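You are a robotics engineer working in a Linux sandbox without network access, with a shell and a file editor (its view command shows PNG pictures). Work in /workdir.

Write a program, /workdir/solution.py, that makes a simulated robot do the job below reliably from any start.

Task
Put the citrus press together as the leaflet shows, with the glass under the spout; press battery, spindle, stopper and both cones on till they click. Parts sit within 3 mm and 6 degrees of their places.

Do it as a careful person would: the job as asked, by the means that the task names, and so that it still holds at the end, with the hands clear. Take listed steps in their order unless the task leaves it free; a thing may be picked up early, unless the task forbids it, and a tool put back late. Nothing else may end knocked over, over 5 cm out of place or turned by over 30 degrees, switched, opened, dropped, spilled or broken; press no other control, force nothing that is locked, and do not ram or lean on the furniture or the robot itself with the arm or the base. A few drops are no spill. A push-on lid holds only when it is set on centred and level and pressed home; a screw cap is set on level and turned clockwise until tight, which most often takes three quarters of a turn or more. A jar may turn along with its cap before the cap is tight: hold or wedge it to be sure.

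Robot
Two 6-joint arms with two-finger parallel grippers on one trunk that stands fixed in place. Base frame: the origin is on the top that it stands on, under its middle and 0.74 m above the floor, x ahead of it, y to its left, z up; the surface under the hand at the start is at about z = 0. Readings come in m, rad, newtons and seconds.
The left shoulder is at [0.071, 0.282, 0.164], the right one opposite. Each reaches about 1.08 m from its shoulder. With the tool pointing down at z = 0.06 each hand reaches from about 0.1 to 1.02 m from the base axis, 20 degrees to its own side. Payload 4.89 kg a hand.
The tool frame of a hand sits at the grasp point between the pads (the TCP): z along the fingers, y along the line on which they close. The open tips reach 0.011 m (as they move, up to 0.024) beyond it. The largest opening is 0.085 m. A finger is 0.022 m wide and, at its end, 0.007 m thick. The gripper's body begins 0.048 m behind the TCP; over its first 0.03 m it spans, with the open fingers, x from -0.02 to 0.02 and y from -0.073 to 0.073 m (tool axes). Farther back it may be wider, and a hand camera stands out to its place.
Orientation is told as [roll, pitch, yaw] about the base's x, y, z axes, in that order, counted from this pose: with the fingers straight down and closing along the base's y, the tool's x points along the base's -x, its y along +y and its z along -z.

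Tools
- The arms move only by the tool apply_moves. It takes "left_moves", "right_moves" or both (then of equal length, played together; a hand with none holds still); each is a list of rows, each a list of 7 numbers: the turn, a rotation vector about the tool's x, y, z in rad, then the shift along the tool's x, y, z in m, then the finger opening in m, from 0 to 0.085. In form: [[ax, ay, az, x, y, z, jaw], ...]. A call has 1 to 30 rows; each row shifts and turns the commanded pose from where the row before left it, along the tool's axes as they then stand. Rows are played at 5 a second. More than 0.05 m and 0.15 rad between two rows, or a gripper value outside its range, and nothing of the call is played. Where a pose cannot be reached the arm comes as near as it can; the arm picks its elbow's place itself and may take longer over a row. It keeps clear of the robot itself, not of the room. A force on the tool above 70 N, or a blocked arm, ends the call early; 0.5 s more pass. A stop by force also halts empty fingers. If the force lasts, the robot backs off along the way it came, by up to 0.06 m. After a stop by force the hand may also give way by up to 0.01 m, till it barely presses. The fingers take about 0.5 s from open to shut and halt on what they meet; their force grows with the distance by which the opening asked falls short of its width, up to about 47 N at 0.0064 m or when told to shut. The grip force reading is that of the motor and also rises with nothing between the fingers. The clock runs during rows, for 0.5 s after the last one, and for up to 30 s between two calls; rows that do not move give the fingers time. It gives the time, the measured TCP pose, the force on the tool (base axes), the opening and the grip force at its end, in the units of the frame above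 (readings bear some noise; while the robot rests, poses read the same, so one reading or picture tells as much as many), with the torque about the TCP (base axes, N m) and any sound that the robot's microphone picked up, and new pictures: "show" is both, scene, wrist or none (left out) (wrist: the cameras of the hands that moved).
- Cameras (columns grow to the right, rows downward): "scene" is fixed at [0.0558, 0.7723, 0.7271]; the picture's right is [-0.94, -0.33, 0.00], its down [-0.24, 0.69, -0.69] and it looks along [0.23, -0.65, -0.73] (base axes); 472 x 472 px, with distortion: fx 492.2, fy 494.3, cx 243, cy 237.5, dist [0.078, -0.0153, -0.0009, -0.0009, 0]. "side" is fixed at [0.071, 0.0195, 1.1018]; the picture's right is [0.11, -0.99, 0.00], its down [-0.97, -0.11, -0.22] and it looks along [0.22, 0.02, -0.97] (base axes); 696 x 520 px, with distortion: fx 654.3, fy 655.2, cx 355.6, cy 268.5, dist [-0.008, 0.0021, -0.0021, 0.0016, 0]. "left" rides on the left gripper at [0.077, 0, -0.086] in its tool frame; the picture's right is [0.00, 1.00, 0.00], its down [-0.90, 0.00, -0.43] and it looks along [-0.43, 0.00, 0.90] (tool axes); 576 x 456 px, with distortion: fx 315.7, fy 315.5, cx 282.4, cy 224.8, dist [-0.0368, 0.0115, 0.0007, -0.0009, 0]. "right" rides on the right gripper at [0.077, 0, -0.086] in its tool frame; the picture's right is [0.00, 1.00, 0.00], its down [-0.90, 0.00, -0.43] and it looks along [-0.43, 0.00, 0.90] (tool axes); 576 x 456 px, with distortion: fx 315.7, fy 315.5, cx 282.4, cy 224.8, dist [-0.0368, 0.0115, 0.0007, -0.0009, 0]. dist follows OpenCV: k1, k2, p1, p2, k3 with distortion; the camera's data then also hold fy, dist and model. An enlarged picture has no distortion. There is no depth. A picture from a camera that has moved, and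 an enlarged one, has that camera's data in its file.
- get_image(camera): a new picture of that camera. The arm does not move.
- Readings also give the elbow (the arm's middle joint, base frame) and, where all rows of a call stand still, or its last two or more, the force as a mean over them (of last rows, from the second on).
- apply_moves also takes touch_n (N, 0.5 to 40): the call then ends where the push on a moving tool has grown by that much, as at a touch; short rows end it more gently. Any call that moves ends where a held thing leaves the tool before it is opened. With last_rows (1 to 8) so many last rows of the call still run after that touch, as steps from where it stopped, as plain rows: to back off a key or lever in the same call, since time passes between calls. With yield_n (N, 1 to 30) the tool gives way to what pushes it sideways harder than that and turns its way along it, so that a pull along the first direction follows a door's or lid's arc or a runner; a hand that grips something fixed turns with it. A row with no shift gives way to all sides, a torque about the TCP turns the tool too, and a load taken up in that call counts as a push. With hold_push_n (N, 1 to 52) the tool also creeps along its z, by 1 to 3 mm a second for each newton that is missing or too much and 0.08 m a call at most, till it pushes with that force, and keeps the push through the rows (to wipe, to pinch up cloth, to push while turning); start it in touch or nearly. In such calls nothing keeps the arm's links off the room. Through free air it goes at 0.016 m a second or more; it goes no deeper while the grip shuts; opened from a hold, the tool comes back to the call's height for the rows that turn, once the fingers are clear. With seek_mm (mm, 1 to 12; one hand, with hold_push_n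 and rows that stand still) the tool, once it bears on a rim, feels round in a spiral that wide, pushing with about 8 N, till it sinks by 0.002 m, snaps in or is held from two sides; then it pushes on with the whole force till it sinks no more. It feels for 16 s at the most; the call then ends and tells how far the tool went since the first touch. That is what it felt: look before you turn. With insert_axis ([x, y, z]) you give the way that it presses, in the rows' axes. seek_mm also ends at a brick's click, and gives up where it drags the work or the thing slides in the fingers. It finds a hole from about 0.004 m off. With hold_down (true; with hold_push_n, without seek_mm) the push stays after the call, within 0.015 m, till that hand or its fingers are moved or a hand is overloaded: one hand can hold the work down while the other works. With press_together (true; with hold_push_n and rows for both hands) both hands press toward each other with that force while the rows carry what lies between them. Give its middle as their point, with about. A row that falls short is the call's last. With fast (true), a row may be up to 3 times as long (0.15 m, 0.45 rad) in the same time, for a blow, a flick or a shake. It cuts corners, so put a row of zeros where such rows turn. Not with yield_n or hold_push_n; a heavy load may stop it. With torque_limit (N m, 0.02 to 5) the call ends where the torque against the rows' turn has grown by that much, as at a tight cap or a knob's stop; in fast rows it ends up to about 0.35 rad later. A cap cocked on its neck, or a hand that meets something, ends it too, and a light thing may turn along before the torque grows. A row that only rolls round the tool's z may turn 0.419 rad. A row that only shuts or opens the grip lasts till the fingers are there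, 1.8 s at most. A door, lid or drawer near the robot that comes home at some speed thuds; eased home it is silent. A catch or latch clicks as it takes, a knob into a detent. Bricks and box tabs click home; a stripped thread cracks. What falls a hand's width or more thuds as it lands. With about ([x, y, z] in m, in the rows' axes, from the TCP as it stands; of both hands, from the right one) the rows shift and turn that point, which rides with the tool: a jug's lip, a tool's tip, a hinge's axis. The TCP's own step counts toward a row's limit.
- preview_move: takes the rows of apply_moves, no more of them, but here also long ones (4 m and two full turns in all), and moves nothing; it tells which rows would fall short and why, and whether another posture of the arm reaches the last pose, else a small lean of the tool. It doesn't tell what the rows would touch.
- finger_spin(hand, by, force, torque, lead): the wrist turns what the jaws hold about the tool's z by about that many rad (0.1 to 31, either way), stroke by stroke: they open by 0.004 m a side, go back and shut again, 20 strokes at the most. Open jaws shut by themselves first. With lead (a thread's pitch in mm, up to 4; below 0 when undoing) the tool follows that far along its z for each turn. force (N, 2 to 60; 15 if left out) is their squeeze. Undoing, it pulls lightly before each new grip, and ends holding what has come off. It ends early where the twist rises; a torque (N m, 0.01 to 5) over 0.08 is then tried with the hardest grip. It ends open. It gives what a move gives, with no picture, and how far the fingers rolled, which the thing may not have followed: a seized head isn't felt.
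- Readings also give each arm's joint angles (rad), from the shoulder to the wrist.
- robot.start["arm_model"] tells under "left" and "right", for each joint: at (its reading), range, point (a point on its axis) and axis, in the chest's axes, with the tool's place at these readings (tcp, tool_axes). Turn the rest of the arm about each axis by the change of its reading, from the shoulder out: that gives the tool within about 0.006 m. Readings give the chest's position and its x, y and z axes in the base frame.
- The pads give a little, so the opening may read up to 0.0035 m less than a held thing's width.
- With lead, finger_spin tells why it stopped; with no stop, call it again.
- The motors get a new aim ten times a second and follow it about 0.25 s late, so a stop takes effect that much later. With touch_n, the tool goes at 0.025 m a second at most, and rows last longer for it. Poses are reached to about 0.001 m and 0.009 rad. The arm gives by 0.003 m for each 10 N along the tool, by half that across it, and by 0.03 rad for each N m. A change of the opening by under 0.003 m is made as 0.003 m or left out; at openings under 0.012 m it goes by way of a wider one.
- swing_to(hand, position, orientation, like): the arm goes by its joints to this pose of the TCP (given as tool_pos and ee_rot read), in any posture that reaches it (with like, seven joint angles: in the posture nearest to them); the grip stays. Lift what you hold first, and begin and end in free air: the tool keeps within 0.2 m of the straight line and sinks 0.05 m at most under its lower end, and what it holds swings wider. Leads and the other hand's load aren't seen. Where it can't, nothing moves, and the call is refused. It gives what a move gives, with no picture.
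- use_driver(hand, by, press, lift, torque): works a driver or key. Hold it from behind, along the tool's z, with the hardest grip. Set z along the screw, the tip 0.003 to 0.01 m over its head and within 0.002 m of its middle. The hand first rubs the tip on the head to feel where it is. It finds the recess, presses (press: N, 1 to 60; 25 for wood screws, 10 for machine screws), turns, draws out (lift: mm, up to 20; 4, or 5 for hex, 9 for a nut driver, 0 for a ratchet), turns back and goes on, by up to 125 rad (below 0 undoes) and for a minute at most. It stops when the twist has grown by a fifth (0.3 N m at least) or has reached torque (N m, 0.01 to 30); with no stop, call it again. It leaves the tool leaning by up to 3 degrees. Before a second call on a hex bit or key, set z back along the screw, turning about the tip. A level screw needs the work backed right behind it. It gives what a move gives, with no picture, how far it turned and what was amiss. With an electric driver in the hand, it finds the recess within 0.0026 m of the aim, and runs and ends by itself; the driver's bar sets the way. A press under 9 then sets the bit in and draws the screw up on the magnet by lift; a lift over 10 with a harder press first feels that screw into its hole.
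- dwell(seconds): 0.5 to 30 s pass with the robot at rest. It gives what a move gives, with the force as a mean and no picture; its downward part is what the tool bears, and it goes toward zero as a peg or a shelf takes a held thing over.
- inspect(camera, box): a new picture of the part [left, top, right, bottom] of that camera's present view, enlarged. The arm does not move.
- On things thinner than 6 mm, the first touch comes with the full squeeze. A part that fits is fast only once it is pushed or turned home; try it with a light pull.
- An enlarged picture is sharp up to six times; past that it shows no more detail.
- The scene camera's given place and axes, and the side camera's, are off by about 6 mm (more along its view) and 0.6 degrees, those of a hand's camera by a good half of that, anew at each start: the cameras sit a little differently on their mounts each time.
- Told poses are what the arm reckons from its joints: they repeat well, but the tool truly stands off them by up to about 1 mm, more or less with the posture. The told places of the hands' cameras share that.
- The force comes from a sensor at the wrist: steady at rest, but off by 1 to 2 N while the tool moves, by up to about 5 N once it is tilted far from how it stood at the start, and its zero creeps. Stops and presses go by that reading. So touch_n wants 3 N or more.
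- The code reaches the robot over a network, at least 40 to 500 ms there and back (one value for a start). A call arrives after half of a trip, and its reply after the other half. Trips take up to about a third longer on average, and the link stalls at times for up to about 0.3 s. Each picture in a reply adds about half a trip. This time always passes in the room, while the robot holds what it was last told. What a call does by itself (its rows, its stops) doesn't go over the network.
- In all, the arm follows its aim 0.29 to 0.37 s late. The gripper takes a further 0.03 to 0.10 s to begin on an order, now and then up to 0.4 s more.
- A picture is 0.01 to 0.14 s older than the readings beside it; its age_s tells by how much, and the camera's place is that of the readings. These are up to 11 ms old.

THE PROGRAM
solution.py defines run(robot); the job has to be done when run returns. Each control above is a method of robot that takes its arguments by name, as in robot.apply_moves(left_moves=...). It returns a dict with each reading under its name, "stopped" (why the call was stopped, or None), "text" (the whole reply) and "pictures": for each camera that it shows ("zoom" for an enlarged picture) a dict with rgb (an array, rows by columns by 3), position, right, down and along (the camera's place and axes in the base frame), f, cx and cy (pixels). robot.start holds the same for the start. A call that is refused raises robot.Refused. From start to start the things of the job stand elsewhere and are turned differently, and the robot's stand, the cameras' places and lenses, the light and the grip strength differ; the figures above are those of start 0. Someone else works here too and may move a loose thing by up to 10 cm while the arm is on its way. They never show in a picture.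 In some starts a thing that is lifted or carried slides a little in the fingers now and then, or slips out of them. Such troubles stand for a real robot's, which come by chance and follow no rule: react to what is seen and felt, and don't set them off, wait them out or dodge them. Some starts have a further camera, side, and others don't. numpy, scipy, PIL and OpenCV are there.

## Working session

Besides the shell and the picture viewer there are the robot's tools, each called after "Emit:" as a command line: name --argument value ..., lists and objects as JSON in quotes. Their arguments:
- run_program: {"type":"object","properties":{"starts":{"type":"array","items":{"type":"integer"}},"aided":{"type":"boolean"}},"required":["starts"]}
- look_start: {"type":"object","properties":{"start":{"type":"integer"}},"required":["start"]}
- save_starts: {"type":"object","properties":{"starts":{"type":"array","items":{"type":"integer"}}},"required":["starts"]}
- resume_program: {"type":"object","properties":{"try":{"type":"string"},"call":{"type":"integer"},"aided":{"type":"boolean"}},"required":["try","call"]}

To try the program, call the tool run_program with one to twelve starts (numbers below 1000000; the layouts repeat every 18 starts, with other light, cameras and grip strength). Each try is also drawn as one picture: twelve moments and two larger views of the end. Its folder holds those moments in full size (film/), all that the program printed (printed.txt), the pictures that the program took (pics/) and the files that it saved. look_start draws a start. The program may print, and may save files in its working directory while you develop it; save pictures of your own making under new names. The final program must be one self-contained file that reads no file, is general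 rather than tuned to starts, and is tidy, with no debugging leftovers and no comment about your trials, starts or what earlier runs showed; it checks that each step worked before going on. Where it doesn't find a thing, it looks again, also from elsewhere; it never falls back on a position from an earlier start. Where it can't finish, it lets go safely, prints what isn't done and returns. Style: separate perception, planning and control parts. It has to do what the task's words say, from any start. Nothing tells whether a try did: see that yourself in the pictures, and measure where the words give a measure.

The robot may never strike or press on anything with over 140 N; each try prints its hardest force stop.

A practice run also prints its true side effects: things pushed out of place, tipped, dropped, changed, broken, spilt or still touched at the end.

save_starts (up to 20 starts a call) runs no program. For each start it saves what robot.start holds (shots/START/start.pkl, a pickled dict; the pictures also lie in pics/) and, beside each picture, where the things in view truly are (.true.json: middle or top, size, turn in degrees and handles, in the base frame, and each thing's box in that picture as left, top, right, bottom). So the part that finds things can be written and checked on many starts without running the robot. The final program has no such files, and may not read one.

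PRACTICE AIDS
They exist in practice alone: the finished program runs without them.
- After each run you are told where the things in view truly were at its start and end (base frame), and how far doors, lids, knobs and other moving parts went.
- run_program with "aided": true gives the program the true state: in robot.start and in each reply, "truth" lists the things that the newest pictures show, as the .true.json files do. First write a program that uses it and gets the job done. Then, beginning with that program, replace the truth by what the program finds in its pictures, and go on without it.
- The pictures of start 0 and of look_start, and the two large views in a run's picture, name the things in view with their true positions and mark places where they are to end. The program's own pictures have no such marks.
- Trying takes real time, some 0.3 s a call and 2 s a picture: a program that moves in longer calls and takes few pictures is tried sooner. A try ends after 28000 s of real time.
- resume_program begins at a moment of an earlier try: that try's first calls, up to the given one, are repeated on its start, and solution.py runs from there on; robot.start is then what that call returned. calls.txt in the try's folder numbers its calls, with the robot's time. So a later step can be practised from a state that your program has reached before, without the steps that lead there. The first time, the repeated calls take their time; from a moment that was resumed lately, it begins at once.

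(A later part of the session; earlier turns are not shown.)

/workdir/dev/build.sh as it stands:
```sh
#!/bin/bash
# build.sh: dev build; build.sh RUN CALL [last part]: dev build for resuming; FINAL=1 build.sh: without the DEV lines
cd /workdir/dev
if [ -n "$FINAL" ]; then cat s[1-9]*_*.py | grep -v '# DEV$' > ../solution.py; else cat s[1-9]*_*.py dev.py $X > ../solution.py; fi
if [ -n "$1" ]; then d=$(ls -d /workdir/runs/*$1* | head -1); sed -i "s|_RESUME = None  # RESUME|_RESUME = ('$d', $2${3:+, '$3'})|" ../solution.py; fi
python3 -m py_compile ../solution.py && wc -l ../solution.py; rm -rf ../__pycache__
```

```bash
cd /workdir && cat dev/s7_job.py dev/dev.py dev/drop.py
```

```text
# ======================================================================================
# The job
# ======================================================================================

MOST_SETBACKS = 9                       # for one part


class Job:
    def __init__(self, robot):
        self.world = World()
        self.rig = Rig(robot, self.world)
        self.scout = Scout(self.rig, self.world)
        self.done = []
        self.last_seen = None           # the arm that last had the part in view, and the part's place
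        self.misses = 0                 # how often the part has failed to go in

    def grasp_planner(self, part):
        return GraspPlanner(self.rig.planner, part)

    # ---- taking a part

    def lose_sight(self, arm, part):
        self.last_seen = arm, self.world.loose.pop(part.name)[:3, 3]
        return Setback("it isn't where it was")

    def plan_closely(self, part):
        """Look at a loose part from nearby, with the hand that is to take it, and plan the transfer."""
        world = self.world
        transfer = self.grasp_planner(part).plan(world.loose[part.name])
        arm = self.rig.take_turn(transfer.hand if transfer else HANDS[int(world.loose[part.name][1, 3] < 0)])
        arm.jaw = JAW_MAX
        found = self.scout.measure(arm, part, world.loose[part.name])
        if found.score < SURE:
            raise self.lose_sight(arm, part)
        world.loose[part.name] = found.pose
        planner = self.grasp_planner(part)
        transfer = planner.plan(found.pose, [arm.hand]) or planner.plan(found.pose, [other_hand(arm.hand)])
        if transfer is None:
            self.drag(part)
            raise Setback("there is no way to take it as it lay")
        log("plan", show_transfer(transfer))  # DEV
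        return transfer

    def touch_from_above(self, hand, tool, force):
        """Bring the shut fingertips down to a tool pose and on till they touch. Returns the arm, and whether they do."""
        arm = self.rig.take_turn(hand)
        arm.jaw = 0.0
        self.rig.go(arm, raised(tool, APPROACH * Z))
        arm.rest()
        arm.heard_click = False
        return arm, bool(arm.feel(raised(tool, -0.014 * Z), force, 3 * MM))

    def drag(self, part):
        """Draw a hemmed-in part into the open, with the fingertips lightly on it."""
        plan = self.grasp_planner(part).dragging(self.world.loose[part.name])
        log("drag", plan and (plan[0], where(plan[1]), plan[2] / MM))  # DEV
        if plan is None:
            self.world.current = False
            return
        hand, tool, shift = plan
        arm, _ = self.touch_from_above(hand, tool, 4)
        arm.line(shifted(arm.aim, -1.2 * MM * Z))
        arm.feel(shifted(arm.aim, shift), 12, 4 * MM)
        arm.line(shifted(arm.aim, APPROACH * Z), 0.012)
        self.last_seen = arm, self.world.loose.pop(part.name)[:3, 3] + shift / 2

    def pick(self, part):
        world, transfer = self.world, self.plan_closely(part)
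        arm, pose, grip = self.rig.take_turn(transfer.hand), world.loose[part.name], transfer.grip
        world.shunned.append((arm.hand, transfer.pick))
        arm.jaw = transfer.opening
        self.rig.go(arm, backed(transfer.pick, APPROACH))
        view = arm.look(apply(pose, part.shape.points))
        check = refit(part.shape, pose, [view], freedom((1, 1, 0.3), (0, 0, 1)), freedom((6, 6, 0), (0, 0, 10)),
                      world.hiders(part.shape))
        log("pre-grasp", check.score, change(pose, check.pose))  # DEV
        snap([view], [(part.shape, check.pose)], part.name + " pre")  # DEV
        if check.score < 0.7 * SURE:
            raise self.lose_sight(arm, part)
        if np.linalg.norm(apply(check.pose, part.shape.points) - apply(pose, part.shape.points), axis=1).mean() > 4 * MM:
            world.loose[part.name] = check.pose
            raise Setback("it has been moved")
        grasp = check.pose @ inv(pose) @ transfer.pick
        arm.feel(grasp)
        if gap(arm.pose, grasp)[0] > 3 * MM:
            arm.line(backed(grasp, APPROACH), 0.012)
            raise Setback("the fingers don't get to it")
        arm.set_jaw((grip.width - grip.squeeze) * MM)
        if not arm.grips(grip):
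            arm.set_jaw(transfer.opening)
            arm.line(backed(grasp, APPROACH), 0.012)
            raise Setback("the fingers didn't close on it")
        world.shunned.pop()
        planned, in_tool = inv(transfer.pick) @ pose, inv(arm.pose) @ check.pose
        arm.load = Load(part, shifted(in_tool, (planned - in_tool)[1, 3] * Y), transfer, planned)
        self.last_seen = arm, world.loose.pop(part.name)[:3, 3]
        stop = arm.line(raised(grasp, RISE * Z), 0.008) or arm.line(lifted(grasp), 0.015)
        if stop:
            raise Setback(stop)

    # ---- bringing it on

    def bring(self, arm):
        """Take a held part to its seat or to a rest, by a new plan if the old one no longer holds."""
        load = arm.load
        if not load.as_planned:
            transfer = self.grasp_planner(load.part).onward(load, seat_allowed=self.misses % 3 < 2)
            if transfer is None:
                self.put_back(arm)
                raise Setback("there is no way on with this grasp")
            log("new plan", show_transfer(transfer))  # DEV
            load.transfer, load.planned = transfer, load.in_tool
        try:
            self.insert(arm) if load.transfer.rest is None else self.put_down(arm)
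        except Setback:
            if load.as_planned:
                self.world.shunned.append((arm.hand, load.transfer.place))
            load.planned = None
            self.last_seen = arm, apply(arm.pose, load.in_tool[:3, 3])
            raise

    def look_at_load(self, arm, *more):
        """A picture of the held part and of more points; it tells anew how the part lies in the fingers."""
        view = arm.look(np.concatenate([apply(arm.pose @ arm.load.in_tool, arm.load.part.shape.points), *more]))
        if arm.load is None:
            raise Setback("it is no longer in the hand")
        self.scout.follow_load(arm, view)
        return view

    def tool_for(self, arm, seat):
        """The tool pose, turned least from the present one, that has the held part in its seat."""
        part, held = arm.load.part, arm.pose @ arm.load.in_tool
        if part.turns_over and held[2, 2] < 0:
            held = held @ frame(part.height * Z, DOWN)
        if part.symmetry:
            goal = min(alike_poses(part, seat), key=lambda pose: gap(pose, held)[1])
        else:
            goal = frame(seat[:3, 3], rot(turn_between(held[:3, 2], seat[:3, 2])) @ held[:3, :3])
        return goal @ inv(held) @ arm.pose

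    def insert(self, arm):
        world, load, part = self.world, arm.load, arm.load.part
        high, hover, clear = way_in(part, world.base)
        self.rig.go(arm, raised(load.transfer.place, high))
        above, views = arm.aim, []
        try:
            for offset in (hover, clear):
                views.append(self.look_at_load(arm, apply(seat_pose(part, world.base), part.shape.points * [1, 1, 0]),
                                               apply(world.base, BASE.solids[2].corners())))
                loads = [(load.part.shape, view.tool @ load.in_tool) for view in views]
                seat = self.scout.seat(part, views, loads)
                snap(views[-1:], world.press() + loads[-1:], part.name + " hover")  # DEV
                if not load.as_planned:
                    raise Setback("it has slid in the fingers")
                goal = self.tool_for(arm, seat)
                goal = raised(goal, drop_offset(part, goal, seat))
                if arm.feel(raised(goal, offset)):
                    raise Setback("it met something on its way in")
            self.lower(arm, part, goal)
            if part.onto != "base":
                self.straighten(arm, raised(goal, (seat_pose(part, world.base) - seat)[:3, 3]))
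            if part.clicks:
                self.press(arm, goal)
            if arm.load is None and not arm.heard_click:
                raise Setback("it is no longer in the hand")
        except Setback:
            arm.line(shifted(arm.aim, max(above[2, 3] - arm.aim[2, 3] - 0.03, 0) * Z), 0.01)
            arm.line(above, 0.015)
            raise
        world.fitted[part.name] = inv(world.base) @ seat
        if part.clicks and arm.heard_click:
            self.done.append(part.name)
        self.let_go(arm)
        if part.drop:
            self.centre(part, (goal - seat)[:3, 3])

    def lower(self, arm, part, goal):
        """From just over its seat, feel the held part in."""
        def caught():
            return arm.load and not arm.heard_click and arm.above(goal) > max(2.0, part.entry / 2) * MM

        arm.heard_click, bottom = False, raised(goal, (-8 if part.clicks else 0 if part.drop else -1) * MM * Z)
        arm.feel(bottom, 6, 3 * MM)
        log("touch at", (arm.pose - goal)[:3, 3] / MM, "force", arm.force)  # DEV
        if caught() and part.clicks:
            arm.feel(bottom, 11, 2 * MM)
            log("firmer at", (arm.pose - goal)[:3, 3] / MM, "force", arm.force)  # DEV
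        if caught():
            arm.push_down(20 if part.clicks else 9, seek_mm=min(4 + 2 * self.misses, 8))
            log("seek at", (arm.pose - goal)[:3, 3] / MM, arm.heard_click)  # DEV
        if caught():
            self.misses += 1
            raise Setback("it doesn't go in")

    def straighten(self, arm, goal):
        """With the held part, draw the loose one that takes it to its proper place on the base."""
        shift = (goal - arm.pose)[:3, 3] * [1, 1, 0]
        if arm.load and np.linalg.norm(shift) > MM:
            arm.aim = arm.pose
            arm.feel(shifted(arm.aim, shift + 0.5 * MM * Z), 4, MM)
            log("straighten", shift / MM, "to", (arm.pose - goal)[:3, 3] / MM)  # DEV

    def press(self, arm, goal):
        """Press the held part down, harder each time, till it clicks."""
        for force in (15, 25, 36):
            if arm.load and not arm.heard_click and arm.above(goal) > -7 * MM:
                arm.feel(shifted(arm.aim, -(arm.above(goal) + (6 + 0.35 * force) * MM) * Z), force, 2 * MM)
                log("press", force, "at", (arm.pose - goal)[:3, 3] / MM, "force", arm.force, arm.heard_click)  # DEV

    def let_go(self, arm):
        release = arm.load.transfer.grip.release if arm.load else arm.opening + 8 * MM
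        arm.load = None
        arm.set_jaw(release)
        arm.line(backed(arm.aim, APPROACH), 0.012)

    def set_down(self, arm, goal):
        """Lower the held part from above to the tool pose goal, till it bears, and leave it there."""
        load = arm.load
        arm.line(raised(goal, RISE * Z), 0.015)
        arm.feel(raised(goal, -5 * MM * Z), 4, 3 * MM)
        log("down at", (arm.pose - goal)[:3, 3] / MM, "force", arm.force)  # DEV
        self.world.loose[load.part.name] = arm.pose @ load.in_tool
        self.misses += self.misses % 3 == 2
        self.let_go(arm)

    def put_down(self, arm):
        load = arm.load
        self.rig.go(arm, raised(load.transfer.place, LIFT * Z))
        view = self.look_at_load(arm)
        snap([view], [(load.part.shape, view.tool @ load.in_tool)], load.part.name + " held")  # DEV
        if not load.as_planned:
            raise Setback("it has slid in the fingers")
        self.set_down(arm, self.tool_for(arm, load.transfer.rest))
        self.world.loose[load.part.name] = landing(load.part, self.world.loose[load.part.name])

    def put_back(self, arm):
        """Leave the held part where it was taken from."""
        pick = arm.load.transfer.pick
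        self.rig.go(arm, lifted(pick))
        self.set_down(arm, pick)

    # ---- making sure of it

    def press_home(self, part):
        """Press a part that stands in its seat with the shut fingertips. Tells whether it clicked."""
        pose = self.world.base @ self.world.fitted[part.name]
        plan = self.grasp_planner(part).pressing(apply(pose, part.height * Z))
        if plan is None:
            raise Setback("there is no way to press it")
        hand, tool = plan
        arm, touches = self.touch_from_above(hand, tool, 6)
        for force in (32, 42, 52):
            if touches and not arm.heard_click:
                arm.push_down(force)
                log("fingertips", force, "at", (arm.pose - tool)[:3, 3] / MM, arm.force, arm.heard_click)  # DEV
        arm.line(raised(tool, APPROACH * Z), 0.012)
        return arm.heard_click

    def centre(self, part, side):
        """Close the fingers round a part that hangs off its seat toward a side, so that it slips home."""
        world, narrow = self.world, 2 * part.shape.high[0] + MM
        seat, wide = seat_pose(part, world.base), narrow + 0.028
        plan = self.grasp_planner(part).centring(seat, side * [1, 1, 0], wide, narrow)
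        if plan is None:
            raise Setback("there is no way to centre it")
        arm, tool = self.rig.take_turn(plan[0]), plan[1]
        arm.jaw = wide
        self.rig.go(arm, raised(tool, LIFT * Z))
        view = arm.look(apply(world.base, BASE.solids[2].corners()))
        self.scout.follow_base([view])
        snap([view], world.press(), part.name + " centre")  # DEV
        tool = raised(tool, (seat_pose(part, world.base) - seat)[:3, 3])
        if not arm.feel(tool):
            for opening in (narrow + 0.016, narrow + 0.01, narrow + 0.005, narrow, narrow + 0.012):
                arm.set_jaw(opening)
        arm.line(raised(tool, LIFT * Z), 0.012)

    def secure(self, part):
        """See that a part that was left on the press sits right, or else have it taken off again."""
        world, arm = self.world, self.last_seen[0]
        arm = self.rig.take_turn(arm.hand)
        if not self.scout.check_fitted(arm, part):
            self.last_seen = arm, (world.base @ world.fitted.pop(part.name))[:3, 3]
            raise Setback("it isn't in its seat")
        aside, up, angle = misplacement(part, world.fitted[part.name])
        if part.clicks and aside < 3 * MM and up < part.entry * MM / 2 and angle < 8:
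            if not self.press_home(part):
                raise Setback("it doesn't click")
        elif part.drop and (angle > 4 or up > 2.5 * MM):
            pose = world.base @ world.fitted[part.name]
            lean = pose[:3, 2] * np.sign(pose[2, 2])
            self.centre(part, apply(pose, part.shape.middle) - world.base[:3, 3] + 0.02 * lean)
            raise Setback("it sat askew")
        elif aside > 2.3 * MM or abs(up) > 3 * MM or angle > 4:
            world.loose[part.name] = world.base @ world.fitted.pop(part.name)
            raise Setback("it sits askew")
        self.done.append(part.name)

    # ---- the order of things

    def find(self, part):
        arm, place = self.last_seen or (None, None)
        if arm is None or not self.scout.search(self.rig.take_turn(arm.hand), part, place):
            self.world.current = False
            raise Setback("it isn't to be seen")

    def step(self, part):
        if not self.world.current:
            self.scout.survey()
        elif self.rig.loaded:
            self.bring(self.rig.take_turn(self.rig.loaded.hand))
        elif part.name in self.world.fitted:
            self.secure(part)
        elif part.name in self.world.loose:
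            self.pick(part)
        else:
            self.find(part)

    def assemble(self, part):
        """Bring one part on. Tells whether that worked."""
        log("=====", part.name)  # DEV
        setbacks = 0
        for _ in range(5 * MOST_SETBACKS):
            if part.name in self.done or setbacks > MOST_SETBACKS:
                break
            try:
                checkpoint(self)  # DEV
                self.step(part)
            except Setback as setback:
                print(f"{part.name}: {str(setback)[:90]}")
                log("SETBACK", setback)  # DEV
                setbacks += 1
        self.last_seen, self.misses = None, 0
        self.world.shunned, self.world.caution = [], 0.0
        return part.name in self.done

    def withdraw(self):
        """Leave the hands empty and clear of the press."""
        for arm in sorted(self.rig.arms.values(), key=lambda arm: arm.load is None):
            try:
                if arm.load:
                    self.put_back(arm)
                self.rig.park(arm)
            except Setback as setback:
                print(f"The {arm.hand} arm stays where it is: {setback}")


def run(robot):
    robot = Counting(robot)  # DEV
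    job = Job(robot)
    restore(job)  # DEV
    job.rig.unfold()
    for part in PARTS:
        if not job.assemble(part):
            break
    job.withdraw()
    missing = [part.name for part in PARTS if part.name not in job.done]
    print("Not put on: " + ", ".join(missing) if missing else "The press is put together.")
    finish_dev(job)  # DEV


import pickle, os, time as _time
np.set_printoptions(precision=2, suppress=True, linewidth=170)
_LOG = open("log.txt", "w", buffering=1); _TR = open("trace.txt", "w", buffering=1); _N = [0, 0, 0.0]; _T0 = _time.time()
_KEPT = open("kept.pkl", "wb"); _CK = open("states.pkl", "wb"); _RESUME = None  # RESUME
class Counting:
    def __init__(s, robot):
        s.robot = robot; s.start = robot.start; s.Refused = robot.Refused; s.reply = {k: v for k, v in robot.start.items() if k.startswith(("left_", "right_"))}
        if _RESUME:
            s.saved = next(st for st in reversed(unpickle(_RESUME[0] + "/states.pkl")) if st["call"] == _RESUME[1])
            s.start = {**s.saved["start"], **{k: v for k, v in robot.start.items() if k != "pictures"}}; _N[1] = _RESUME[1]
            if "left_tool_pos" not in robot.start: s.start.update(s.saved["reply"])
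    def __getattr__(s, k):
        def call(**a):
            r = getattr(s.robot, k)(**a); _N[1] += 1
            if "left_tool_pos" in r: s.reply = {k: v for k, v in r.items() if k.startswith(("left_", "right_"))}
            return r
        return call
def unpickle(f):
    out = []
    with open(f, "rb") as h:
        try:
            while True: out.append(pickle.load(h))
        except (EOFError, pickle.UnpicklingError): return out
def checkpoint(job):
    robot = job.rig.arms["left"].robot; arms = {}
    for h, a in job.rig.arms.items():
        l = a.load
        arms[h] = dict(mount=a.mount.pose, anchored=a.mount.anchored, jaw=a.jaw, aim=a.aim, load=l and dict(
            name=l.part.name, in_tool=l.in_tool, planned=l.planned,
            transfer={**l.transfer.__dict__, "grip": l.part.grips.index(l.transfer.grip)}))
    start = {k: v for k, v in robot.start.items() if k != "pictures"}
    start["pictures"] = {h: {**robot.start["pictures"][h], "rgb": np.zeros(robot.start["pictures"][h]["rgb"].shape[:2] + (0,))} for h in HANDS}
    pickle.dump(dict(call=_N[1], start=start, reply=getattr(robot, "reply", {}), world=job.world.__dict__, arms=arms, done=job.done, surveys=job.scout.surveys,
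                     last=job.last_seen and (job.last_seen[0].hand, job.last_seen[1])), _CK); _CK.flush(); log("@")
def restore(job):
    if not _RESUME: return
    st = job.rig.arms["left"].robot.saved; job.world.__dict__.update(st["world"]); job.done = st["done"]; job.scout.surveys = st["surveys"]
    job.last_seen = st["last"] and (job.rig.arms[st["last"][0]], st["last"][1]); job.rig.unfold = lambda: None
    for h, d in st["arms"].items():
        a = job.rig.arms[h]; a.mount.pose, a.mount.anchored, a.jaw, a.aim = d["mount"], d["anchored"], d["jaw"], d["aim"]; l = d["load"]
        if l:
            p = PART[l["name"]]
            a.load = Load(p, l["in_tool"], Transfer(**{**l["transfer"], "grip": p.grips[l["transfer"]["grip"]]}), l["planned"])
    if len(_RESUME) > 2:
        globals()["PARTS"] = PARTS[:[p.name for p in PARTS].index(_RESUME[2]) + 1]
def log(*a):
    print("%4d %5.0f" % (_N[1], _N[2]), *["%.2f" % x if isinstance(x, (float, np.floating)) else x for x in a], file=_LOG)
def trace(arm, rows, options, reply):
    _N[2] = reply["time"]
    extra = {k: v for k, v in reply.items() if not k.startswith(("left", "right", "chest", "stopped ")) and k not in ("text", "pictures", "time", "truth") and v is not None}
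    if "stopped" in extra: extra["stopped"] = extra["stopped"].replace("the force on the tool changed by as much as was asked; the commanded pose now lies on the row's line, as far along as the tool got", "touch")
    print(_N[1], arm.hand, len(rows), {k: v for k, v in options.items() if k != "insert_axis"}, "jaw %.1f open %.1f grip %.0f" % (arm.jaw / MM, arm.opening / MM, reply[arm.hand + "_grip_force"]),
          "pos", arm.pose[:3, 3] / MM, "err", (arm.pose - arm.aim)[:3, 3] / MM, "F", arm.force, extra or "", file=_TR)
    if not reply["stopped"] and gap(arm.aim, arm.pose)[0] > 0.012: print("   TEXT", reply["text"][:900].replace("\n", " | "), "ROWS", np.array(rows)[:6].round(3).tolist(), file=_TR)
def where(p): return "%s tilt %.1f yaw %.1f" % ((p[:3, 3] / MM).round(1), np.degrees(angle_between(p[:3, 2], Z)), np.degrees(heading(p[:3, 0])))
def change(a, b): return "d%s r%s" % (((b - a)[:3, 3] / MM).round(1), np.degrees(rotvec(b[:3, :3] @ a[:3, :3].T)).round(1))
def show_transfer(t): return "%s %.1f w%d open %.0f tilt %.0f/%.0f %s" % (t.hand, t.cost, t.grip.width, t.opening / MM, np.degrees(np.arccos(min(1, -t.pick[2, 2]))), np.degrees(np.arccos(min(1, -t.place[2, 2]))), "seat" if t.rest is None else "rest " + where(t.rest))
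def keep(views, label, things=()):
    pickle.dump(dict(label=label, call=_N[1], things=[(next((p.name for p in PART.values() if p.shape is s), "base" if s is BASE else "?"), T) for s, T in things],
                     views=[dict(png=cv2.imencode(".png", v.rgb)[1], f=v.focal, c=v.centre, mount=v.mount.pose, tool=v.tool, open=cv2.imencode(".png", v.open_area)[1]) for v in views]), _KEPT); _KEPT.flush()
def snap(views, things, label):
    keep(views, label, things)
    for v in views:
        im = v.rgb.copy(); im[v.open_area == 0] = im[v.open_area == 0] * 0.8 + [30, 0, 30]
        for sh, T in things:
            for p in v.outline(sh, T, max(0.0012, sh.radius / 35), [t for t in things if t[0] is not sh]).pixels:
                cv2.circle(im, (int(p[0] * 8), int(p[1] * 8)), 6, (0, 255, 0), -1, cv2.LINE_AA, 3)
        _N[0] += 1; cv2.imwrite("v%03d_%d_%s.jpg" % (_N[0], _N[1], label.replace(" ", "_")), im[::-1, ::-1, ::-1])
def finish_dev(job):
    log("real time", _time.time() - _T0)

# practice only: let each part go once at a random place of its way
_dropped = set(); _R = np.random.default_rng(int(_time.time() * 1000) % 100000); _play = Arm.play; _follow = Arm.follow
def follow(self, postures, goal):
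    if not self.load or self.load.part.name in _dropped: return _follow(self, postures, goal)
    _dropped.add(self.load.part.name); got = []
    self.play = lambda poses: got.extend(poses); _follow(self, postures, goal); del self.play
    k = int(_R.integers(0, len(got))); rows = []; jaw = min(self.opening + 0.012, JAW_MAX)
    for j, pose in enumerate((got + got[-1:] * 2)[:k + 3][:30]):
        step = inv(self.aim) @ pose; self.aim = pose
        rows.append([*rotvec(step[:3, :3]).tolist(), *step[:3, 3].tolist(), float(self.jaw if j < min(k, 27) else jaw)])
    self.note(self.robot.apply_moves(**{f"{self.hand}_moves": rows})); self.aim = self.pose; self.jaw = jaw
    log("DROP", k, len(got), where(got[k] @ self.load.in_tool)); self.load = None
    return "dropped"
Arm.follow = follow
_assemble = Job.assemble
def assemble(self, part):
    if not _assemble(self, part):
        log("FAILED", part.name); print("FAILED", part.name)
        if self.rig.loaded: self.withdraw()
        return part.name not in ("collector", "spindle")
    return True
Job.assemble = assemble
MOST_SETBACKS = 5
```

```bash
cd /workdir && cat dev/s4_planning.py | head -300
```

```text
# ======================================================================================
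# Planning: what is where, free paths, grasps
# ======================================================================================

PARKED = np.array([0.0, -0.25, 1.15, 0.9, np.pi / 2, 0.0])
STAND = Shape(box((-115, 70), (-55, 55), (0, 130)), box((-75, 5), (-18, 18), (130, 300)),
              box((-120, -35), (-18, 18), (300, 480)), box((-175, -75), (-18, 18), (480, 720)),
              box((-270, -50), (-100, 100), (720, 950)))


class World:
    """What is known of the table: the press, the loose parts and whatever else is in the way."""

    def __init__(self):
        self.current = False            # whether all this may still be trusted
        self.base = None
        self.loose = {}                 # name: pose in the robot's frame
        self.fitted = {}                # name: pose in the base's frame
        self.boards, self.sockets = [], []
        self.leaflet = None
        self.shunned = []               # hands and tool poses at which something went wrong
        self.caution = 0.0              # more room for the arms to keep from themselves, after they have balked
        self.right_end, self.left_end, self.far_end = -0.58, 0.68, 0.68

    @property
    def next_part(self):
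        return next((part for part in PARTS if part.name not in self.fitted), None)

    def note(self, part, pose):
        """Take down where a part was found, which may be about in its seat."""
        if part is self.next_part and misplacement(part, inv(self.base) @ pose)[0] < 8 * MM:
            self.fitted[part.name] = inv(self.base) @ pose
        else:
            self.loose[part.name] = pose

    def floors(self, part):
        """The middles of the raised or walled floors that a part may fall onto."""
        top = max([100] + [PART[name].seat[2] + 3 for name in ("collector", "sieve") if name in self.fitted])
        on_base = [(0, 0, top), (0, 0, top + 12), (100, 0, 21 if "glass" in self.fitted else 14)]
        bowls = [name for name in ("collector", "sieve") if name in self.loose and name != part.name]
        return [*apply(self.base, np.array(on_base) * MM), *(apply(self.loose[name], 6 * MM * Z) for name in bowls)]

    def press(self):
        """The base and what has been put on it, as shapes with their poses."""
        if self.base is None:
            return []
        return [(BASE, self.base)] + [(PART[n].shape, self.base @ p) for n, p in self.fitted.items()]

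    def fixtures(self):
        things = [(STAND, frame())] + [(BOARD, p) for p in self.boards] + [(SOCKET, p) for p in self.sockets]
        if self.leaflet is None:
            return things + [(Shape(box((440, 750), (-600, 600), (0, 270))), frame())]
        return things + [(LEAFLET, self.leaflet)]

    def grounded(self, part, pose):
        """A measured pose, moved up or down a little so that the part touches what it lies on."""
        points = apply(pose, part.shape.points)
        heights = points[:, 2].copy()
        for board in self.boards:
            heights -= BOARD_TOP * (polygon_distance(apply(inv(board), points)[:, :2], BOARD.solids[0].plan) < -MM)
        return shifted(pose, -np.clip(heights.min(), -3 * MM, 3 * MM) * Z) if heights.min() < 6 * MM else pose

    def obstacles(self, without=None):
        """All that is in the way, but for one shape."""
        things = self.fixtures() + [(PART[name].shape, pose) for name, pose in self.loose.items()]
        things += self.press() or [(Shape(box((100, 500), (-600, 600), (0, 120))), frame())]
        return [(shape, pose) for shape, pose in things if shape is not without]

    def hiders(self, without=None):
        """What has been found and may hide things, but for one shape."""
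        things = [(PART[name].shape, pose) for name, pose in self.loose.items()] + self.press()
        things += [(SOCKET, pose) for pose in self.sockets] + [(LEAFLET, self.leaflet)]
        return [(shape, pose) for shape, pose in things if shape is not without and pose is not None]


@dataclass
class Transfer:
    """A way for one hand to take a part and bring it to its seat, or to a rest on the table."""
    cost: float
    hand: str
    grip: Grip
    opening: float
    pick: np.ndarray                    # tool poses
    place: np.ndarray
    rest: np.ndarray = None             # the part's pose there, unless it goes to its seat


@dataclass
class Load:
    """A part in a hand."""
    part: Part
    in_tool: np.ndarray
    transfer: Transfer
    planned: np.ndarray                 # how it lay in the tool for that transfer; None once that is void

    @property
    def as_planned(self):
        if self.planned is None:
            return False
        middle = self.part.shape.middle
        shift = np.linalg.norm(apply(self.in_tool, middle) - apply(self.planned, middle))
        return shift < 3 * MM and angle_between(self.in_tool[:3, 2], self.planned[:3, 2]) < math.radians(6)


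class Planner:
    def __init__(self, world, start):
        self.world = world
        self.chains = {hand: Chain(hand, start) for hand in HANDS}
        self.random = np.random.default_rng(0)

    def hand_slack(self, tools, opening, obstacles, load=None, most=0.03):
        """For each tool pose, the spare room of the gripper and its load; below zero they touch."""
        spheres = hand_spheres(opening)
        centres, room = spheres[:, :3], spheres[:, 3] + spheres[:, 4]
        if load is not None:
            centres = np.r_[centres, apply(load.in_tool, load.part.shape.points)]
            room = np.r_[room, np.zeros(len(load.part.shape.points))]
        tools = np.reshape(tools, (-1, 4, 4))
        points = centres @ tools[:, :3, :3].transpose(0, 2, 1) + tools[:, None, :3, 3]
        slack = clearances(points.reshape(-1, 3), np.tile(room, len(tools)), obstacles, most)
        return slack.reshape(len(tools), -1).min(1)

    def body(self, hand, qs):
        """Coarse spheres round an arm and its gripper: centres, radii, links (4 is the gripper)."""
        centres, radii, links, tools = self.chains[hand].link_spheres(qs)
        gripper = np.array([(0, 0, -0.11, 0.05), (0.08, 0, -0.095, 0.03), (0, 0.04, -0.06, 0.04),
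                            (0, -0.04, -0.06, 0.04), (0, 0.03, -0.005, 0.03), (0, -0.03, -0.005, 0.03)])
        carried = gripper[:, :3] @ tools[:, :3, :3].transpose(0, 2, 1) + tools[:, None, :3, 3]
        return np.concatenate([centres, carried], 1), np.r_[radii, gripper[:, 3]], np.r_[links, [4] * len(gripper)]

    def arm_slack(self, hand, qs, obstacles, other=PARKED):
        """For each posture, the spare room of the links: to things, walls, themselves and the other arm."""
        qs = np.atleast_2d(qs)
        valid = ~np.isnan(qs[:, 0])
        result = np.full(len(qs), -1.0)
        if not valid.any():
            return result
        centres, radii, links = self.body(hand, qs[valid])
        count = len(centres)

        def apart(a, ra, b, rb):
            distances = np.linalg.norm(a[:, :, None] - b[:, None], axis=3) - ra[:, None] - rb
            return distances.reshape(count, -1).min(1)

        outer = (links > 0) & (links < 4)
        things = clearances(centres[:, outer].reshape(-1, 3), np.tile(radii[outer] + 0.008, count), obstacles)
        walls = np.minimum.reduce([centres[..., 1] - self.world.right_end, self.world.left_end - centres[..., 1],
                                   self.world.far_end - centres[..., 0]]) - radii
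        theirs, their_radii, _ = self.body(other_hand(hand), other)
        own = np.minimum.reduce([
            apart(centres, radii, theirs, their_radii) - 0.05,
            apart(centres[:, links >= 2], radii[links >= 2], centres[:, links == 0], radii[links == 0]) - 0.026,
            apart(centres[:, links == 4], radii[links == 4], centres[:, links == 1], radii[links == 1]) - 0.026])
        result[valid] = np.minimum.reduce([things.reshape(count, -1).min(1), walls.min(1), own - self.world.caution])
        return result

    def route(self, hand, start, goal, opening, load=None, other=PARKED):
        """Postures to pass on a free way from start to goal, or None."""
        chain = self.chains[hand]
        obstacles = self.world.obstacles()

        def slack(qs):
            return np.minimum(self.hand_slack(chain.forward(qs), opening, obstacles, load) - 0.015,
                              self.arm_slack(hand, qs, obstacles, other))

        ends = chain.forward([start, goal])[:, :3, 3]
        tight = np.minimum(slack(np.array([start, goal])), 0) - 0.001

        def free(a, b):
            qs = np.linspace(a, b, 2 + int(np.abs(b - a) @ [30, 30, 22, 14, 10, 5]))
            away = np.linalg.norm(chain.forward(qs)[:, None, :3, 3] - ends, axis=2)
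            allowed = np.minimum(tight * np.clip(1.5 - away / 0.12, 0, 1), 0).min(1)
            return bool((slack(qs) >= allowed).all())

        if free(start, goal):
            return [goal]
        poses = chain.forward([start, goal, (start + goal) / 2])
        vias = [*chain.inverse([raised(poses, rise * Z) for rise in (0.06, 0.12, 0.2)] + [backed(poses, 0.1)]),
                PARKED, np.r_[start[:3], goal[3:]], np.r_[goal[:3], start[3:]]]
        for spread in (0.35, 0.25, 0.6):
            strays = start + (goal - start) * self.random.random((50, 1)) + self.random.normal(0, spread, (50, 6))
            vias += list(np.clip(strays, chain.low, chain.high))
        vias = [q for q in vias if not np.isnan(q[0])]
        vias[:60] = sorted(vias[:60], key=lambda q: np.linalg.norm(q - start) + np.linalg.norm(q - goal))
        trees = [[start]], [[goal]]             # the free ways found so far, from either end
        for via in (q for q in vias if slack(q[None])[0] >= 0.004):
            nearest = [tree[:1] + sorted(tree[1:], key=lambda way: effort(way[-1], via))[:3] for tree in trees]
            there, back = (next((way + [via] for way in ways if free(way[-1], via)), None) for ways in nearest)
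            if there and back:
                return there[1:] + back[-2::-1]
            for tree, way in zip(trees, (there, back)):
                tree += [way] if way else []
        return None

    def posture_slack(self, hand, tools, obstacles, other=PARKED):
        """Joint angles for tool poses, and the spare room of the links in each."""
        qs = self.chains[hand].inverse(tools)
        return qs, self.arm_slack(hand, qs, obstacles, other)

    def viewpoints(self, hand, now, shape, pose, count, distance, opening, hiders):
        """Free tool poses, near each other, from which the camera sees a shape from different sides."""
        middle = apply(pose, shape.middle)
        tools = np.array([looking_at(middle, *np.radians([azimuth, elevation]), distance)
                          for azimuth in range(0, 360, 20) for elevation in (42, 55, 70, 85)])
        obstacles = self.world.obstacles()
        qs, slack = self.posture_slack(hand, tools, obstacles)
        free = np.flatnonzero((slack > 0.005) & (self.hand_slack(tools, opening, obstacles) > 0.018))
        eyes = (tools @ CAMERA_MOUNT)[:, :3, 3]
        points = apply(pose, shape.points[::7])
        hidden = np.zeros(len(tools))
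        for other, at in hiders:
            if np.linalg.norm(apply(at, other.middle) - middle) < other.radius + 0.12:
                local = apply(inv(at), points)
                hidden[free] += [other.hides(local, apply(inv(at), eyes[k])).mean() for k in free]
        rays, chosen = unit(eyes - middle), []
        while len(chosen) < count and len(free):
            alike = np.max([rays[free] @ rays[k] for k in chosen] + [np.full(len(free), 0.6)], 0)
            costs = effort(now, qs[free]) + 8 * hidden[free] + 12 * alike + 2 * np.abs(rays[free, 2] - 0.8)
            chosen.append(free[costs.argmin()])
            now, free = qs[chosen[-1]], free[free != chosen[-1]]
        return list(tools[chosen])


def effort(a, b):
    """How much of a move lies between postures."""
    return np.abs(b - a) @ [1.0, 1.0, 0.8, 0.5, 0.5, 0.3]


def other_hand(hand):
    return HANDS[1 - HANDS.index(hand)]


def looking_at(target, azimuth, elevation, distance):
    """The tool pose whose camera sees the target clear of the fingers, from this side and height."""
    along = -(math.cos(elevation) * (math.cos(azimuth) * X + math.sin(azimuth) * Y) + math.sin(elevation) * Z)
    right = math.sin(azimuth) * X - math.cos(azimuth) * Y
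    axes = np.stack([right, np.cross(along, right), along], 1) @ rot([-0.22, 0, 0])
    return frame(target - distance * along, axes) @ inv(CAMERA_MOUNT)


APPROACH = 0.045                        # the straight run of the fingers to a part and away from it
RISE = 0.022                            # how far a part is first lifted straight up
LIFT = 0.06


@dataclass(frozen=True, eq=False)
class Grasps:
    """Grasps of a part from one direction that differ in how far the fingers reach."""
    grip: Grip
    tools: np.ndarray                   # the tool's poses in the part's frame
    costs: np.ndarray

    @property
    def lean(self):
        """0 for fingers straight down the part's axis, 1 for fingers across it."""
        return 1 + self.tools[0, 2, 2]


@cache
def grasps_of(part):
    """The grasps of a part, up to its symmetry."""
    found = []
    for grip in part.grips:
        centre, half = (grip.low + grip.high) / 2, (grip.high - grip.low) / 2
        line = np.outer(np.linspace(-half, half, 40), Z)
        spheres = hand_spheres((grip.width + 4.5) * MM)
        walls, room = grip.shell or part.shape, spheres[:, 3] + spheres[:, 4]
        for azimuth, side, pitch in product(grip.azimuths or (0,), (1, -1) if grip.wall else (0,), grip.pitches):
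            y = rot(math.radians(azimuth) * Z) @ X
            z = rot(math.radians(pitch) * y) @ -Z
            x = np.cross(y, z)
            across, asides = abs(x[2]), {round(aside * x[2], 3) for aside in grip.asides}
            deepest, options = half * abs(z[2]) + 8 * across - grip.short, []
            for aside, depth in product(asides, np.arange(deepest, -8, -1.0 - half / 20)):
                covered = (line @ z < depth - 2.5 * across ** 4) & (np.abs(line @ x - aside) < 11)
                contact, bite = 2 * half * covered.mean(), depth + half * abs(z[2])
                tips = (centre * Z + side * grip.wall * y + depth * z + aside * x) * MM
                tool = frame(tips - tip_reach(grip.width * MM) * z, np.stack([x, y, z], 1))
                if contact > min(0.9 * half, 7) and (walls.distance(apply(tool, spheres[:, :3])) > room).all():
                    firmness = min(contact / min(2 * half, 16), bite / 6, 1)
                    options.append((tool, grip.cost + 4 * (1 - firmness) + 0.02 * (deepest - depth)))
            if options:
                found.append(Grasps(grip, *map(np.array, zip(*options))))
    return sorted(found, key=lambda grasps: grasps.costs.min() + 3 * grasps.lean)


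def alike_poses(part, pose, step=15):
    """The poses in which a part looks as it does in this one."""
    if part.turns_over and pose[2, 2] < 0:
        pose = pose @ frame(part.height * Z, DOWN)
    if not part.symmetry:
        pose = pose @ frame(axes=rot(heading(pose[2, :3]) * Z))
    return pose @ np.array([frame(axes=rot(math.radians(angle) * Z))
                            for angle in range(0, 360, 360 // part.symmetry if part.symmetry else step)])


def drop_offset(part, tool, seat):
    """From its seat to where a part is let go, for a tool pose that holds it in that seat."""
```

```bash
cd /workdir && cat dev/s4_planning.py | tail -n +301; cat dev/t2.py; ls runs | tail -20
```

```text
    aside, up = part.drop or (0, 0)
    closing = tool[:3, 1]
    return (aside * np.sign((tool - seat)[:3, 3] @ closing) * closing + up * Z) * MM


def way_in(part, base):
    """Offsets from its seat at which a part stops on its way in: high above, hovering, just clear."""
    outward = base[:3, :3] @ unit([*part.seat[:2], 0])
    clear = (part.entry + 2) * MM
    high = max(clear + 0.045, 0.165 - part.seat[2] * MM if not outward.any() else 0.07)
    return high * Z + 0.025 * outward, (clear + 0.008) * Z + 0.004 * outward, clear * Z


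def landing(part, pose):
    """How a part ends up that is let go at a pose on the table: from a slant it topples onto its foot."""
    if not part.topples or pose[2, 2] > 0.99:
        return pose
    points = apply(pose, part.shape.points)
    return turned(pose, turn_between(pose[:3, 2], Z), points[points[:, 2].argmin()])


def backed(tools, distance):
    return tools @ frame(-distance * Z)


def raised(tools, offset):
    return frame(offset) @ tools


def lifted(tools):
    """Where a hand has come clear with what it took at these poses."""
    return raised(backed(tools, APPROACH), RISE * Z)


class GraspPlanner:
    """Chooses the hand, the grasp and, where one grasp won't do, a rest for changing it."""

    def __init__(self, planner, part):
        self.planner, self.world, self.part = planner, planner.world, part
        self.obstacles = self.world.obstacles(without=part.shape)
        self.seatings = {}

    def rate(self, hand, tools, stops, leeway=0.0):
        """The cost of working at tool poses (depths, turns); infinite where something is in the way.

        stops: the poses passed, each as a shift, a distance back along the fingers and an opening.
        leeway: how much of the usual margins may be given up.
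        """
        costs = np.where(tools[..., 2, 2] < -0.3, 1.5 * (1 + tools[..., 2, 2]) + 6 * tools[..., 2, 1] ** 2, np.inf)
        for _, tool in (entry for entry in self.world.shunned if entry[0] == hand):
            costs += 1.5 * ((np.linalg.norm((tools - tool)[..., :3, 3], axis=2) < 0.03)
                            & ((tools * tool)[..., :3, :3].sum((2, 3)) > 2.8))
        for shift, back, _ in stops[:1] + stops[-2:]:
            live = np.flatnonzero(np.isfinite(costs[0]))
            if len(live):
                passed = raised(backed(tools[len(tools) // 2, live], back), shift)
                qs, slack = self.planner.posture_slack(hand, passed, self.obstacles)
                strain = 0.3 * ramp(slack, 0.025, 0) + 0.04 * effort(PARKED, qs)
                costs[:, live] += np.where(slack < -3 * leeway, np.inf, strain)
        room = np.full(costs.shape, 2 * MM)
        for shift, back, opening in stops:
            live = np.isfinite(costs) & (room >= -leeway)
            if live.any():
                passed = raised(backed(tools[live], back), shift)
                slack = self.planner.hand_slack(passed, opening, self.obstacles, most=2 * MM)
                room[live] = np.minimum(room[live], slack)
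        return np.where(room < -leeway, np.inf, costs + 1.5 * ramp(room, 2 * MM, 0) - 3 * np.minimum(room, 0) / MM)

    def picks(self, hand, pose, grasps, leeway=0.0):
        """For each of the grasps: the cost of taking the part with it, the tool's pose, the opening."""
        tools, width = alike_poses(self.part, pose) @ grasps.tools[:, None], grasps.grip.width * MM
        best, rows = np.full(tools.shape[:2], np.inf), np.arange(len(tools))
        openings = np.zeros(tools.shape[:2])
        for play, extra in zip(grasps.grip.plays, (0, 0.7, 2)):
            opening = min(width + play * MM, JAW_MAX)
            if best.min() > extra + 1.5:
                costs = extra + self.rate(hand, tools, [
                    (0 * Z, 0, width), (0 * Z, 0, opening), (0 * Z, 0.015, opening), (RISE * Z, 0, width),
                    (0 * Z, APPROACH, opening), (RISE * Z, APPROACH, width)], leeway)
                openings[costs < best], best = opening, np.minimum(best, costs)
        turns = best.argmin(1)
        return grasps.costs + best[rows, turns], tools[rows, turns], openings[rows, turns]

    def places(self, hand, poses, grasps, offsets, leeway=0.0):
        """For each of the grasps: the cost of leaving the part in one of the poses, and the tool's pose."""
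        tools, width, release = poses @ grasps.tools[:, None], grasps.grip.width * MM, grasps.grip.release
        costs = self.rate(hand, tools, [(0 * Z, 0, release), (-0.7 * MM * Z, 0, width), (0 * Z, 0.02, release),
                                        *[(offset, 0, width) for offset in offsets[::-1]], (0 * Z, APPROACH, release)],
                          leeway)
        return costs.min(1), tools[np.arange(len(tools)), costs.argmin(1)]

    def seating(self, hand, grasps):
        if (hand, grasps) not in self.seatings:
            seats = alike_poses(self.part, seat_pose(self.part, self.world.base))
            seats = seats @ frame(drop_offset(self.part, grasps.tools[0], frame()))
            costs, tools = self.places(hand, seats, grasps, way_in(self.part, self.world.base),
                                       2.5 * MM * bool(self.part.drop))
            self.seatings[hand, grasps] = costs + (4 if self.part.clicks else 2) * grasps.lean, tools
        return self.seatings[hand, grasps]

    def to_seat(self, pose, hands=HANDS, limit=np.inf, leeway=0.0):
        """The best transfer straight to the part's seat that costs less than limit, or None."""
        best = None
        for grasps, hand in product(grasps_of(self.part), hands):
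            if grasps.costs.min() + 2 * grasps.lean < limit and grasps.lean < 0.7:
                place_costs, places = self.seating(hand, grasps)
                if (grasps.costs + place_costs).min() < limit:
                    costs, picks, openings = self.picks(hand, pose, grasps, leeway)
                    k = (costs + place_costs).argmin()
                    if costs[k] + place_costs[k] < limit:
                        limit = costs[k] + place_costs[k]
                        best = Transfer(limit, hand, grasps.grip, openings[k], picks[k], places[k])
        return best

    def free_spots(self, near, count=3):
        """Level places with room all round, on a board or on the table."""
        places = grid((0.24, 0.46, -0.48, 0.48), 0.02).reshape(-1, 3)
        room, radius = np.full(len(places), 0.11), self.part.shape.radius
        for shape, pose in self.obstacles:
            if shape is BOARD:
                edge = polygon_distance(apply(inv(pose), places)[:, :2], shape.solids[0].plan)
                places[edge < 0, 2] = BOARD_TOP
                room[np.abs(edge) < radius + 0.008] = 0
            else:
                room = np.minimum(room, polygon_distance(places[:, :2], hull(apply(pose, shape.points))))
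        merit = room - 0.08 * np.linalg.norm(places - near, axis=1) - 0.15 * np.abs(places[:, 0] - 0.34)
        spots = []
        for k in np.argsort(-merit):
            apart = all(np.linalg.norm(places[k] - spot) > 0.07 for spot in spots)
            if len(spots) < count and room[k] > radius + 0.012 and apart:
                spots.append(places[k])
        return spots

    def to_rest(self, takes, rest, limit):
        """The best transfer to a rest that costs less than limit, given the ways to take the part."""
        best = None
        for hand, grasps, costs, picks, openings in takes:
            if costs.min() < limit:
                place_costs, places = self.places(hand, alike_poses(self.part, rest), grasps, [LIFT * Z])
                k = (costs + place_costs).argmin()
                if costs[k] + place_costs[k] < limit:
                    limit = costs[k] + place_costs[k]
                    best = Transfer(limit, hand, grasps.grip, openings[k], picks[k], places[k],
                                    places[k] @ inv(grasps.tools[k]))
        return best

    def takes(self, pose, hands, leeway=0.0):
        """The ways to take the part, the cheapest first."""
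        takes = [(hand, grasps, *self.picks(hand, pose, grasps, leeway))
                 for grasps in grasps_of(self.part) for hand in hands]
        return sorted((take for take in takes if np.isfinite(take[2].min())), key=lambda take: take[2].min())

    def by_a_rest(self, takes, near, further):
        """The best transfer to a rest from which the part can go on, by further rests at most, or None."""
        best, limit = None, np.inf
        spots = self.free_spots(near) if takes else []
        for tilts, spot in product([self.part.stopovers, *([tilt] for tilt in self.part.topples)], spots):
            for axes in rest_axes(self.part, tilts, 45):
                rest = resting(self.part.shape, axes, spot, spot[2])
                onward = self.to_seat(landing(self.part, rest), limit=limit - takes[0][2].min())
                leave = (onward or further) and self.to_rest(takes, rest, limit - onward.cost if onward else np.inf)
                if leave and not onward and not best:
                    onward = self.by_a_rest(self.takes(landing(self.part, rest), HANDS), spot, further - 1)
                if leave and onward:
                    best, limit = leave, leave.cost + onward.cost
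                    best.cost = limit
            if best:
                return best
        return None

    def plan(self, pose, hands=HANDS):
        """The next transfer for the part as it lies now, or None."""
        level = self.world.grounded(self.part, pose)
        for leeway in (0.0, 2 * MM):
            transfer = self.to_seat(level, hands, leeway=leeway)
            if transfer is None:
                takes = self.takes(level, hands, leeway)
                transfer = self.by_a_rest(takes, level[:3, 3], 0) or self.by_a_rest(takes, level[:3, 3], 1)
            if transfer:
                transfer.pick = shifted(transfer.pick, pose[:3, 3] - level[:3, 3])
                return transfer
        return None

    def onward(self, load, seat_allowed):
        """A new transfer for a part as it lies in the hand, or None."""
        old, in_tool = load.transfer, load.in_tool
        if self.part.turns_over and in_tool[2, 2] > 0:
            in_tool = in_tool @ frame(self.part.height * Z, DOWN)
        grasps = Grasps(old.grip, inv(in_tool)[None], np.zeros(1))
        if seat_allowed:
            costs, places = self.seating(old.hand, grasps)
            if np.isfinite(costs[0]):
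                return Transfer(costs[0], old.hand, old.grip, old.opening, old.pick, places[0])
        takes = [(old.hand, grasps, grasps.costs, [old.pick], [old.opening])]
        return self.by_a_rest(takes, old.pick[:3, 3], 0) or self.by_a_rest(takes, old.pick[:3, 3], 1)

    def best_of(self, tools, stops, costs):
        """The hand and the tool pose, out of these with their own costs, that are best to work at, or None."""
        costs = np.array([self.rate(hand, np.array([tools]), stops)[0] for hand in HANDS]) + costs
        hand, k = np.unravel_index(costs.argmin(), costs.shape)
        return (HANDS[hand], tools[k]) if np.isfinite(costs.min()) else None

    def pressing(self, top, shift=0 * Z):
        """A hand and a tool pose that have the shut fingertips just over a point, with room for a shift, or None."""
        tools, costs = [], []
        for lean, yaw in product((0, 15, -15, 30, -30), range(0, 360, 15)):
            axes = rot(math.radians(yaw) * Z) @ DOWN @ rot(math.radians(lean) * Y)
            tip = np.array([-7 * MM * np.sign(axes[2, 0]) * bool(lean), 3.5 * MM, tip_reach(0)])
            tools.append(frame(top + 5 * MM * Z - axes @ tip, axes))
            costs.append(20 * (1 + axes[2, 2]))
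        return self.best_of(tools, [(0 * Z, 0, 0.0), (shift, 0, 0.0), (APPROACH * Z, 0, 0.0)], costs)

    def dragging(self, pose):
        """A hand, a tool pose over a hemmed-in part and the shift that draws it into the open, or None."""
        points, middle = apply(pose, self.part.shape.points), apply(pose, self.part.shape.middle)
        floor = points[:, 2].min()
        line = along_line(np.array([*middle[:2], floor]), middle + self.part.shape.radius * Z, MM)
        top = line[np.flatnonzero(self.part.shape.distance(apply(inv(pose), line)) < 4 * MM).max(initial=0)]
        walls = [hull(apply(at, shape.points)) for shape, at in self.obstacles
                 if shape is not BOARD or floor < BOARD_TOP / 2]

        def merit(shift):
            room = [min(polygon_distance((points + share * shift)[:, :2], wall).min() for wall in walls)
                    for share in (0.3, 1)]
            return np.minimum(room, 0.03).sum() - 0.1 * abs(middle[0] + shift[0] - 0.34)

        shifts = sorted((rot(angle * Z) @ X * 0.04 for angle in np.radians(range(0, 360, 20))), key=merit)
        for shift in shifts[:-5:-1] if floor < 0.03 else ():
            plan = self.pressing(top, shift)
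            if plan:
                return *plan, shift
        return None

    def centring(self, seat, side, wide, narrow):
        """A hand and a tool pose whose fingers, closing from wide to narrow, push a part from this side to its seat."""
        tools, costs = [], []
        for veer, flip in product((0, 15, -15, 30, -30), (0, 180)):
            axes = rot((heading(side) + math.radians(veer + flip + 90)) * Z) @ DOWN
            tools.append(frame(seat[:3, 3] - 0.7 * MM * unit(side) + (tip_reach(narrow) + 2 * MM) * Z, axes))
            costs.append(abs(veer) / 15)
        return self.best_of(tools, [(0 * Z, 0, narrow), (0 * Z, 0, wide), (LIFT * Z, 0, wide)], costs)
from load import *
for s in map(int,sys.argv[1:]):
    w=survey_world(s);T=truth(s);pl=Planner(w,start_of(s));print(s,end=' ')
    for p in PARTS:
        t0=time.time();pose=w.loose[p.name]
        if np.abs(apply(pose,p.shape.middle)-T[p.name]['centre']).max()>0.005: print('WRONG',end=' ')
        o=''
        for k in range(4):
            t=GraspPlanner(pl,p).plan(pose)
            o+='NONE' if t is None else '%s%.1f %d/%d%s'%(t.hand[0],t.cost,np.degrees(np.arccos(min(1,-t.pick[2,2]))),np.degrees(np.arccos(min(1,-t.place[2,2]))),'' if t.opening-t.grip.width*MM>0.012 else 'n')
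            if t is None or t.rest is None: break
            pose=t.rest;o+='>'
        if t is None or t.cost>2 or k: print(p.name[:3],o,'(%.0fs)'%(time.time()-t0) if time.time()-t0>4 else '',end='|')
        del w.loose[p.name];w.fitted[p.name]=frame(np.array(p.seat)*MM)
    print(flush=True)
026_start63
026_start64
026_start65
027_start65
028_start66
028_start67
028_start68
028_start69
029_start70
029_start71
029_start72
029_start73
029_start75
029_start77
030_start78
030_start79
030_start80
030_start81
030_start82
030_start83
```

```bash
cd /workdir && (time dev/r t2.py 18 19 20 21 22 23 24 25 26 > /tmp/t2a.txt 2>&1 &  time dev/r t2.py 27 28 29 30 31 32 33 34 35 > /tmp/t2b.txt 2>&1; wait); cat /tmp/t2a.txt /tmp/t2b.txt
```

```text
18 bat r9.2 40/40>r3.7 30/59>r0.8 10/10 (48s)|dri r3.0 8/8 |spi r12.7 20/14>l8.0 26/70 (32s)|sea l6.9 22/42 |
19 bat r6.8 61/19 (6s)|dri r3.0 8/7 |spi l10.8 15/3>r6.6 45/50 (32s)|sea l7.7 42/42 |
20 bat r5.1 19/70 (5s)|dri l3.2 7/7 |spi l10.0 3/4>r7.8 26/70 (22s)|sea l7.4 18/42 |
21 bat l6.7 20/20>r4.9 39/50 (9s)|dri l3.4 8/7 |spi l17.5 36/34n>l8.2 26/70 (21s)|sea l8.2 36/36 |
22 bat r8.0 30/30>r5.0 40/50 (9s)|dri l3.8 8/7 |spi l8.0 25/70 (7s)|sea l8.7 25/36 |
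23 bat r4.1 39/50 |dri l4.6 16/15 |spi l7.1 35/70 (7s)|sea r8.9 48/48 |
24 dri l7.1 10/24>r3.1 8/7 (5s)|spi l6.8 25/70 (7s)|sea l6.6 22/42 |
25 bat r3.5 40/50>r0.7 10/10 (6s)|dri l3.2 7/7 |spi r15.3 29/70n (12s)|sea l7.8 36/36 |
26 bat r4.4 49/40 |dri l2.9 0/0 |spi l12.1 15/15>l6.7 26/70 (20s)|sea l8.0 36/36 |
27 bat r2.9 30/59>r0.7 10/10 (11s)|dri l6.9 8/24>l3.5 8/8 (7s)|spi r7.1 25/70 (10s)|sea l7.8 36/36 |sto l14.1 29/60>r6.4 29/59 (37s)|
28 bat r5.0 30/59 (6s)|dri l8.5 20/32>r4.2 16/15 (7s)|spi l6.2 46/50 (12s)|sea l7.7 42/42 |
29 dri l3.4 8/7 |spi l6.4 45/50 (11s)|sea l7.8 36/36 |
30 bat r9.5 0/0>r7.7 39/50 (16s)|dri r3.1 7/8 |spi l11.9 2/14>r8.4 26/70 (18s)|sea l6.7 22/42 |
31 bat r4.1 40/50 |dri r3.4 7/7 |spi l9.8 3/4>r7.8 26/70 (17s)|sea l6.9 22/42 |sto l16.0 40/50>l6.0 30/59 (7s)|
32 bat r7.8 0/0>l5.1 59/29 (11s)|dri l3.9 7/7 |spi r7.2 26/70n (7s)|sea l7.8 36/36 |sma r3.1 12/24 |
33 bat l3.5 19/70>r0.8 10/10 (8s)|dri l3.8 7/7 |spi r14.8 25/70n (12s)|sea l7.7 17/42 |
34 bat r8.8 29/59n>r0.6 10/10 (8s)|dri l3.4 8/7 |spi r6.5 25/70 (7s)|sea l7.8 36/36 |
35 bat r6.9 0/0>r5.1 39/50 (12s)|dri l3.9 8/8 |spi r6.5 26/70 (7s)|sea l7.8 36/36 |
real	7m17.361s
user	6m58.292s
sys	0m2.046s

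real	7m43.356s
user	7m23.713s
sys	0m1.850s
```

```bash
cd /workdir && dev/build.sh
```

```text
2518 ../solution.py
```

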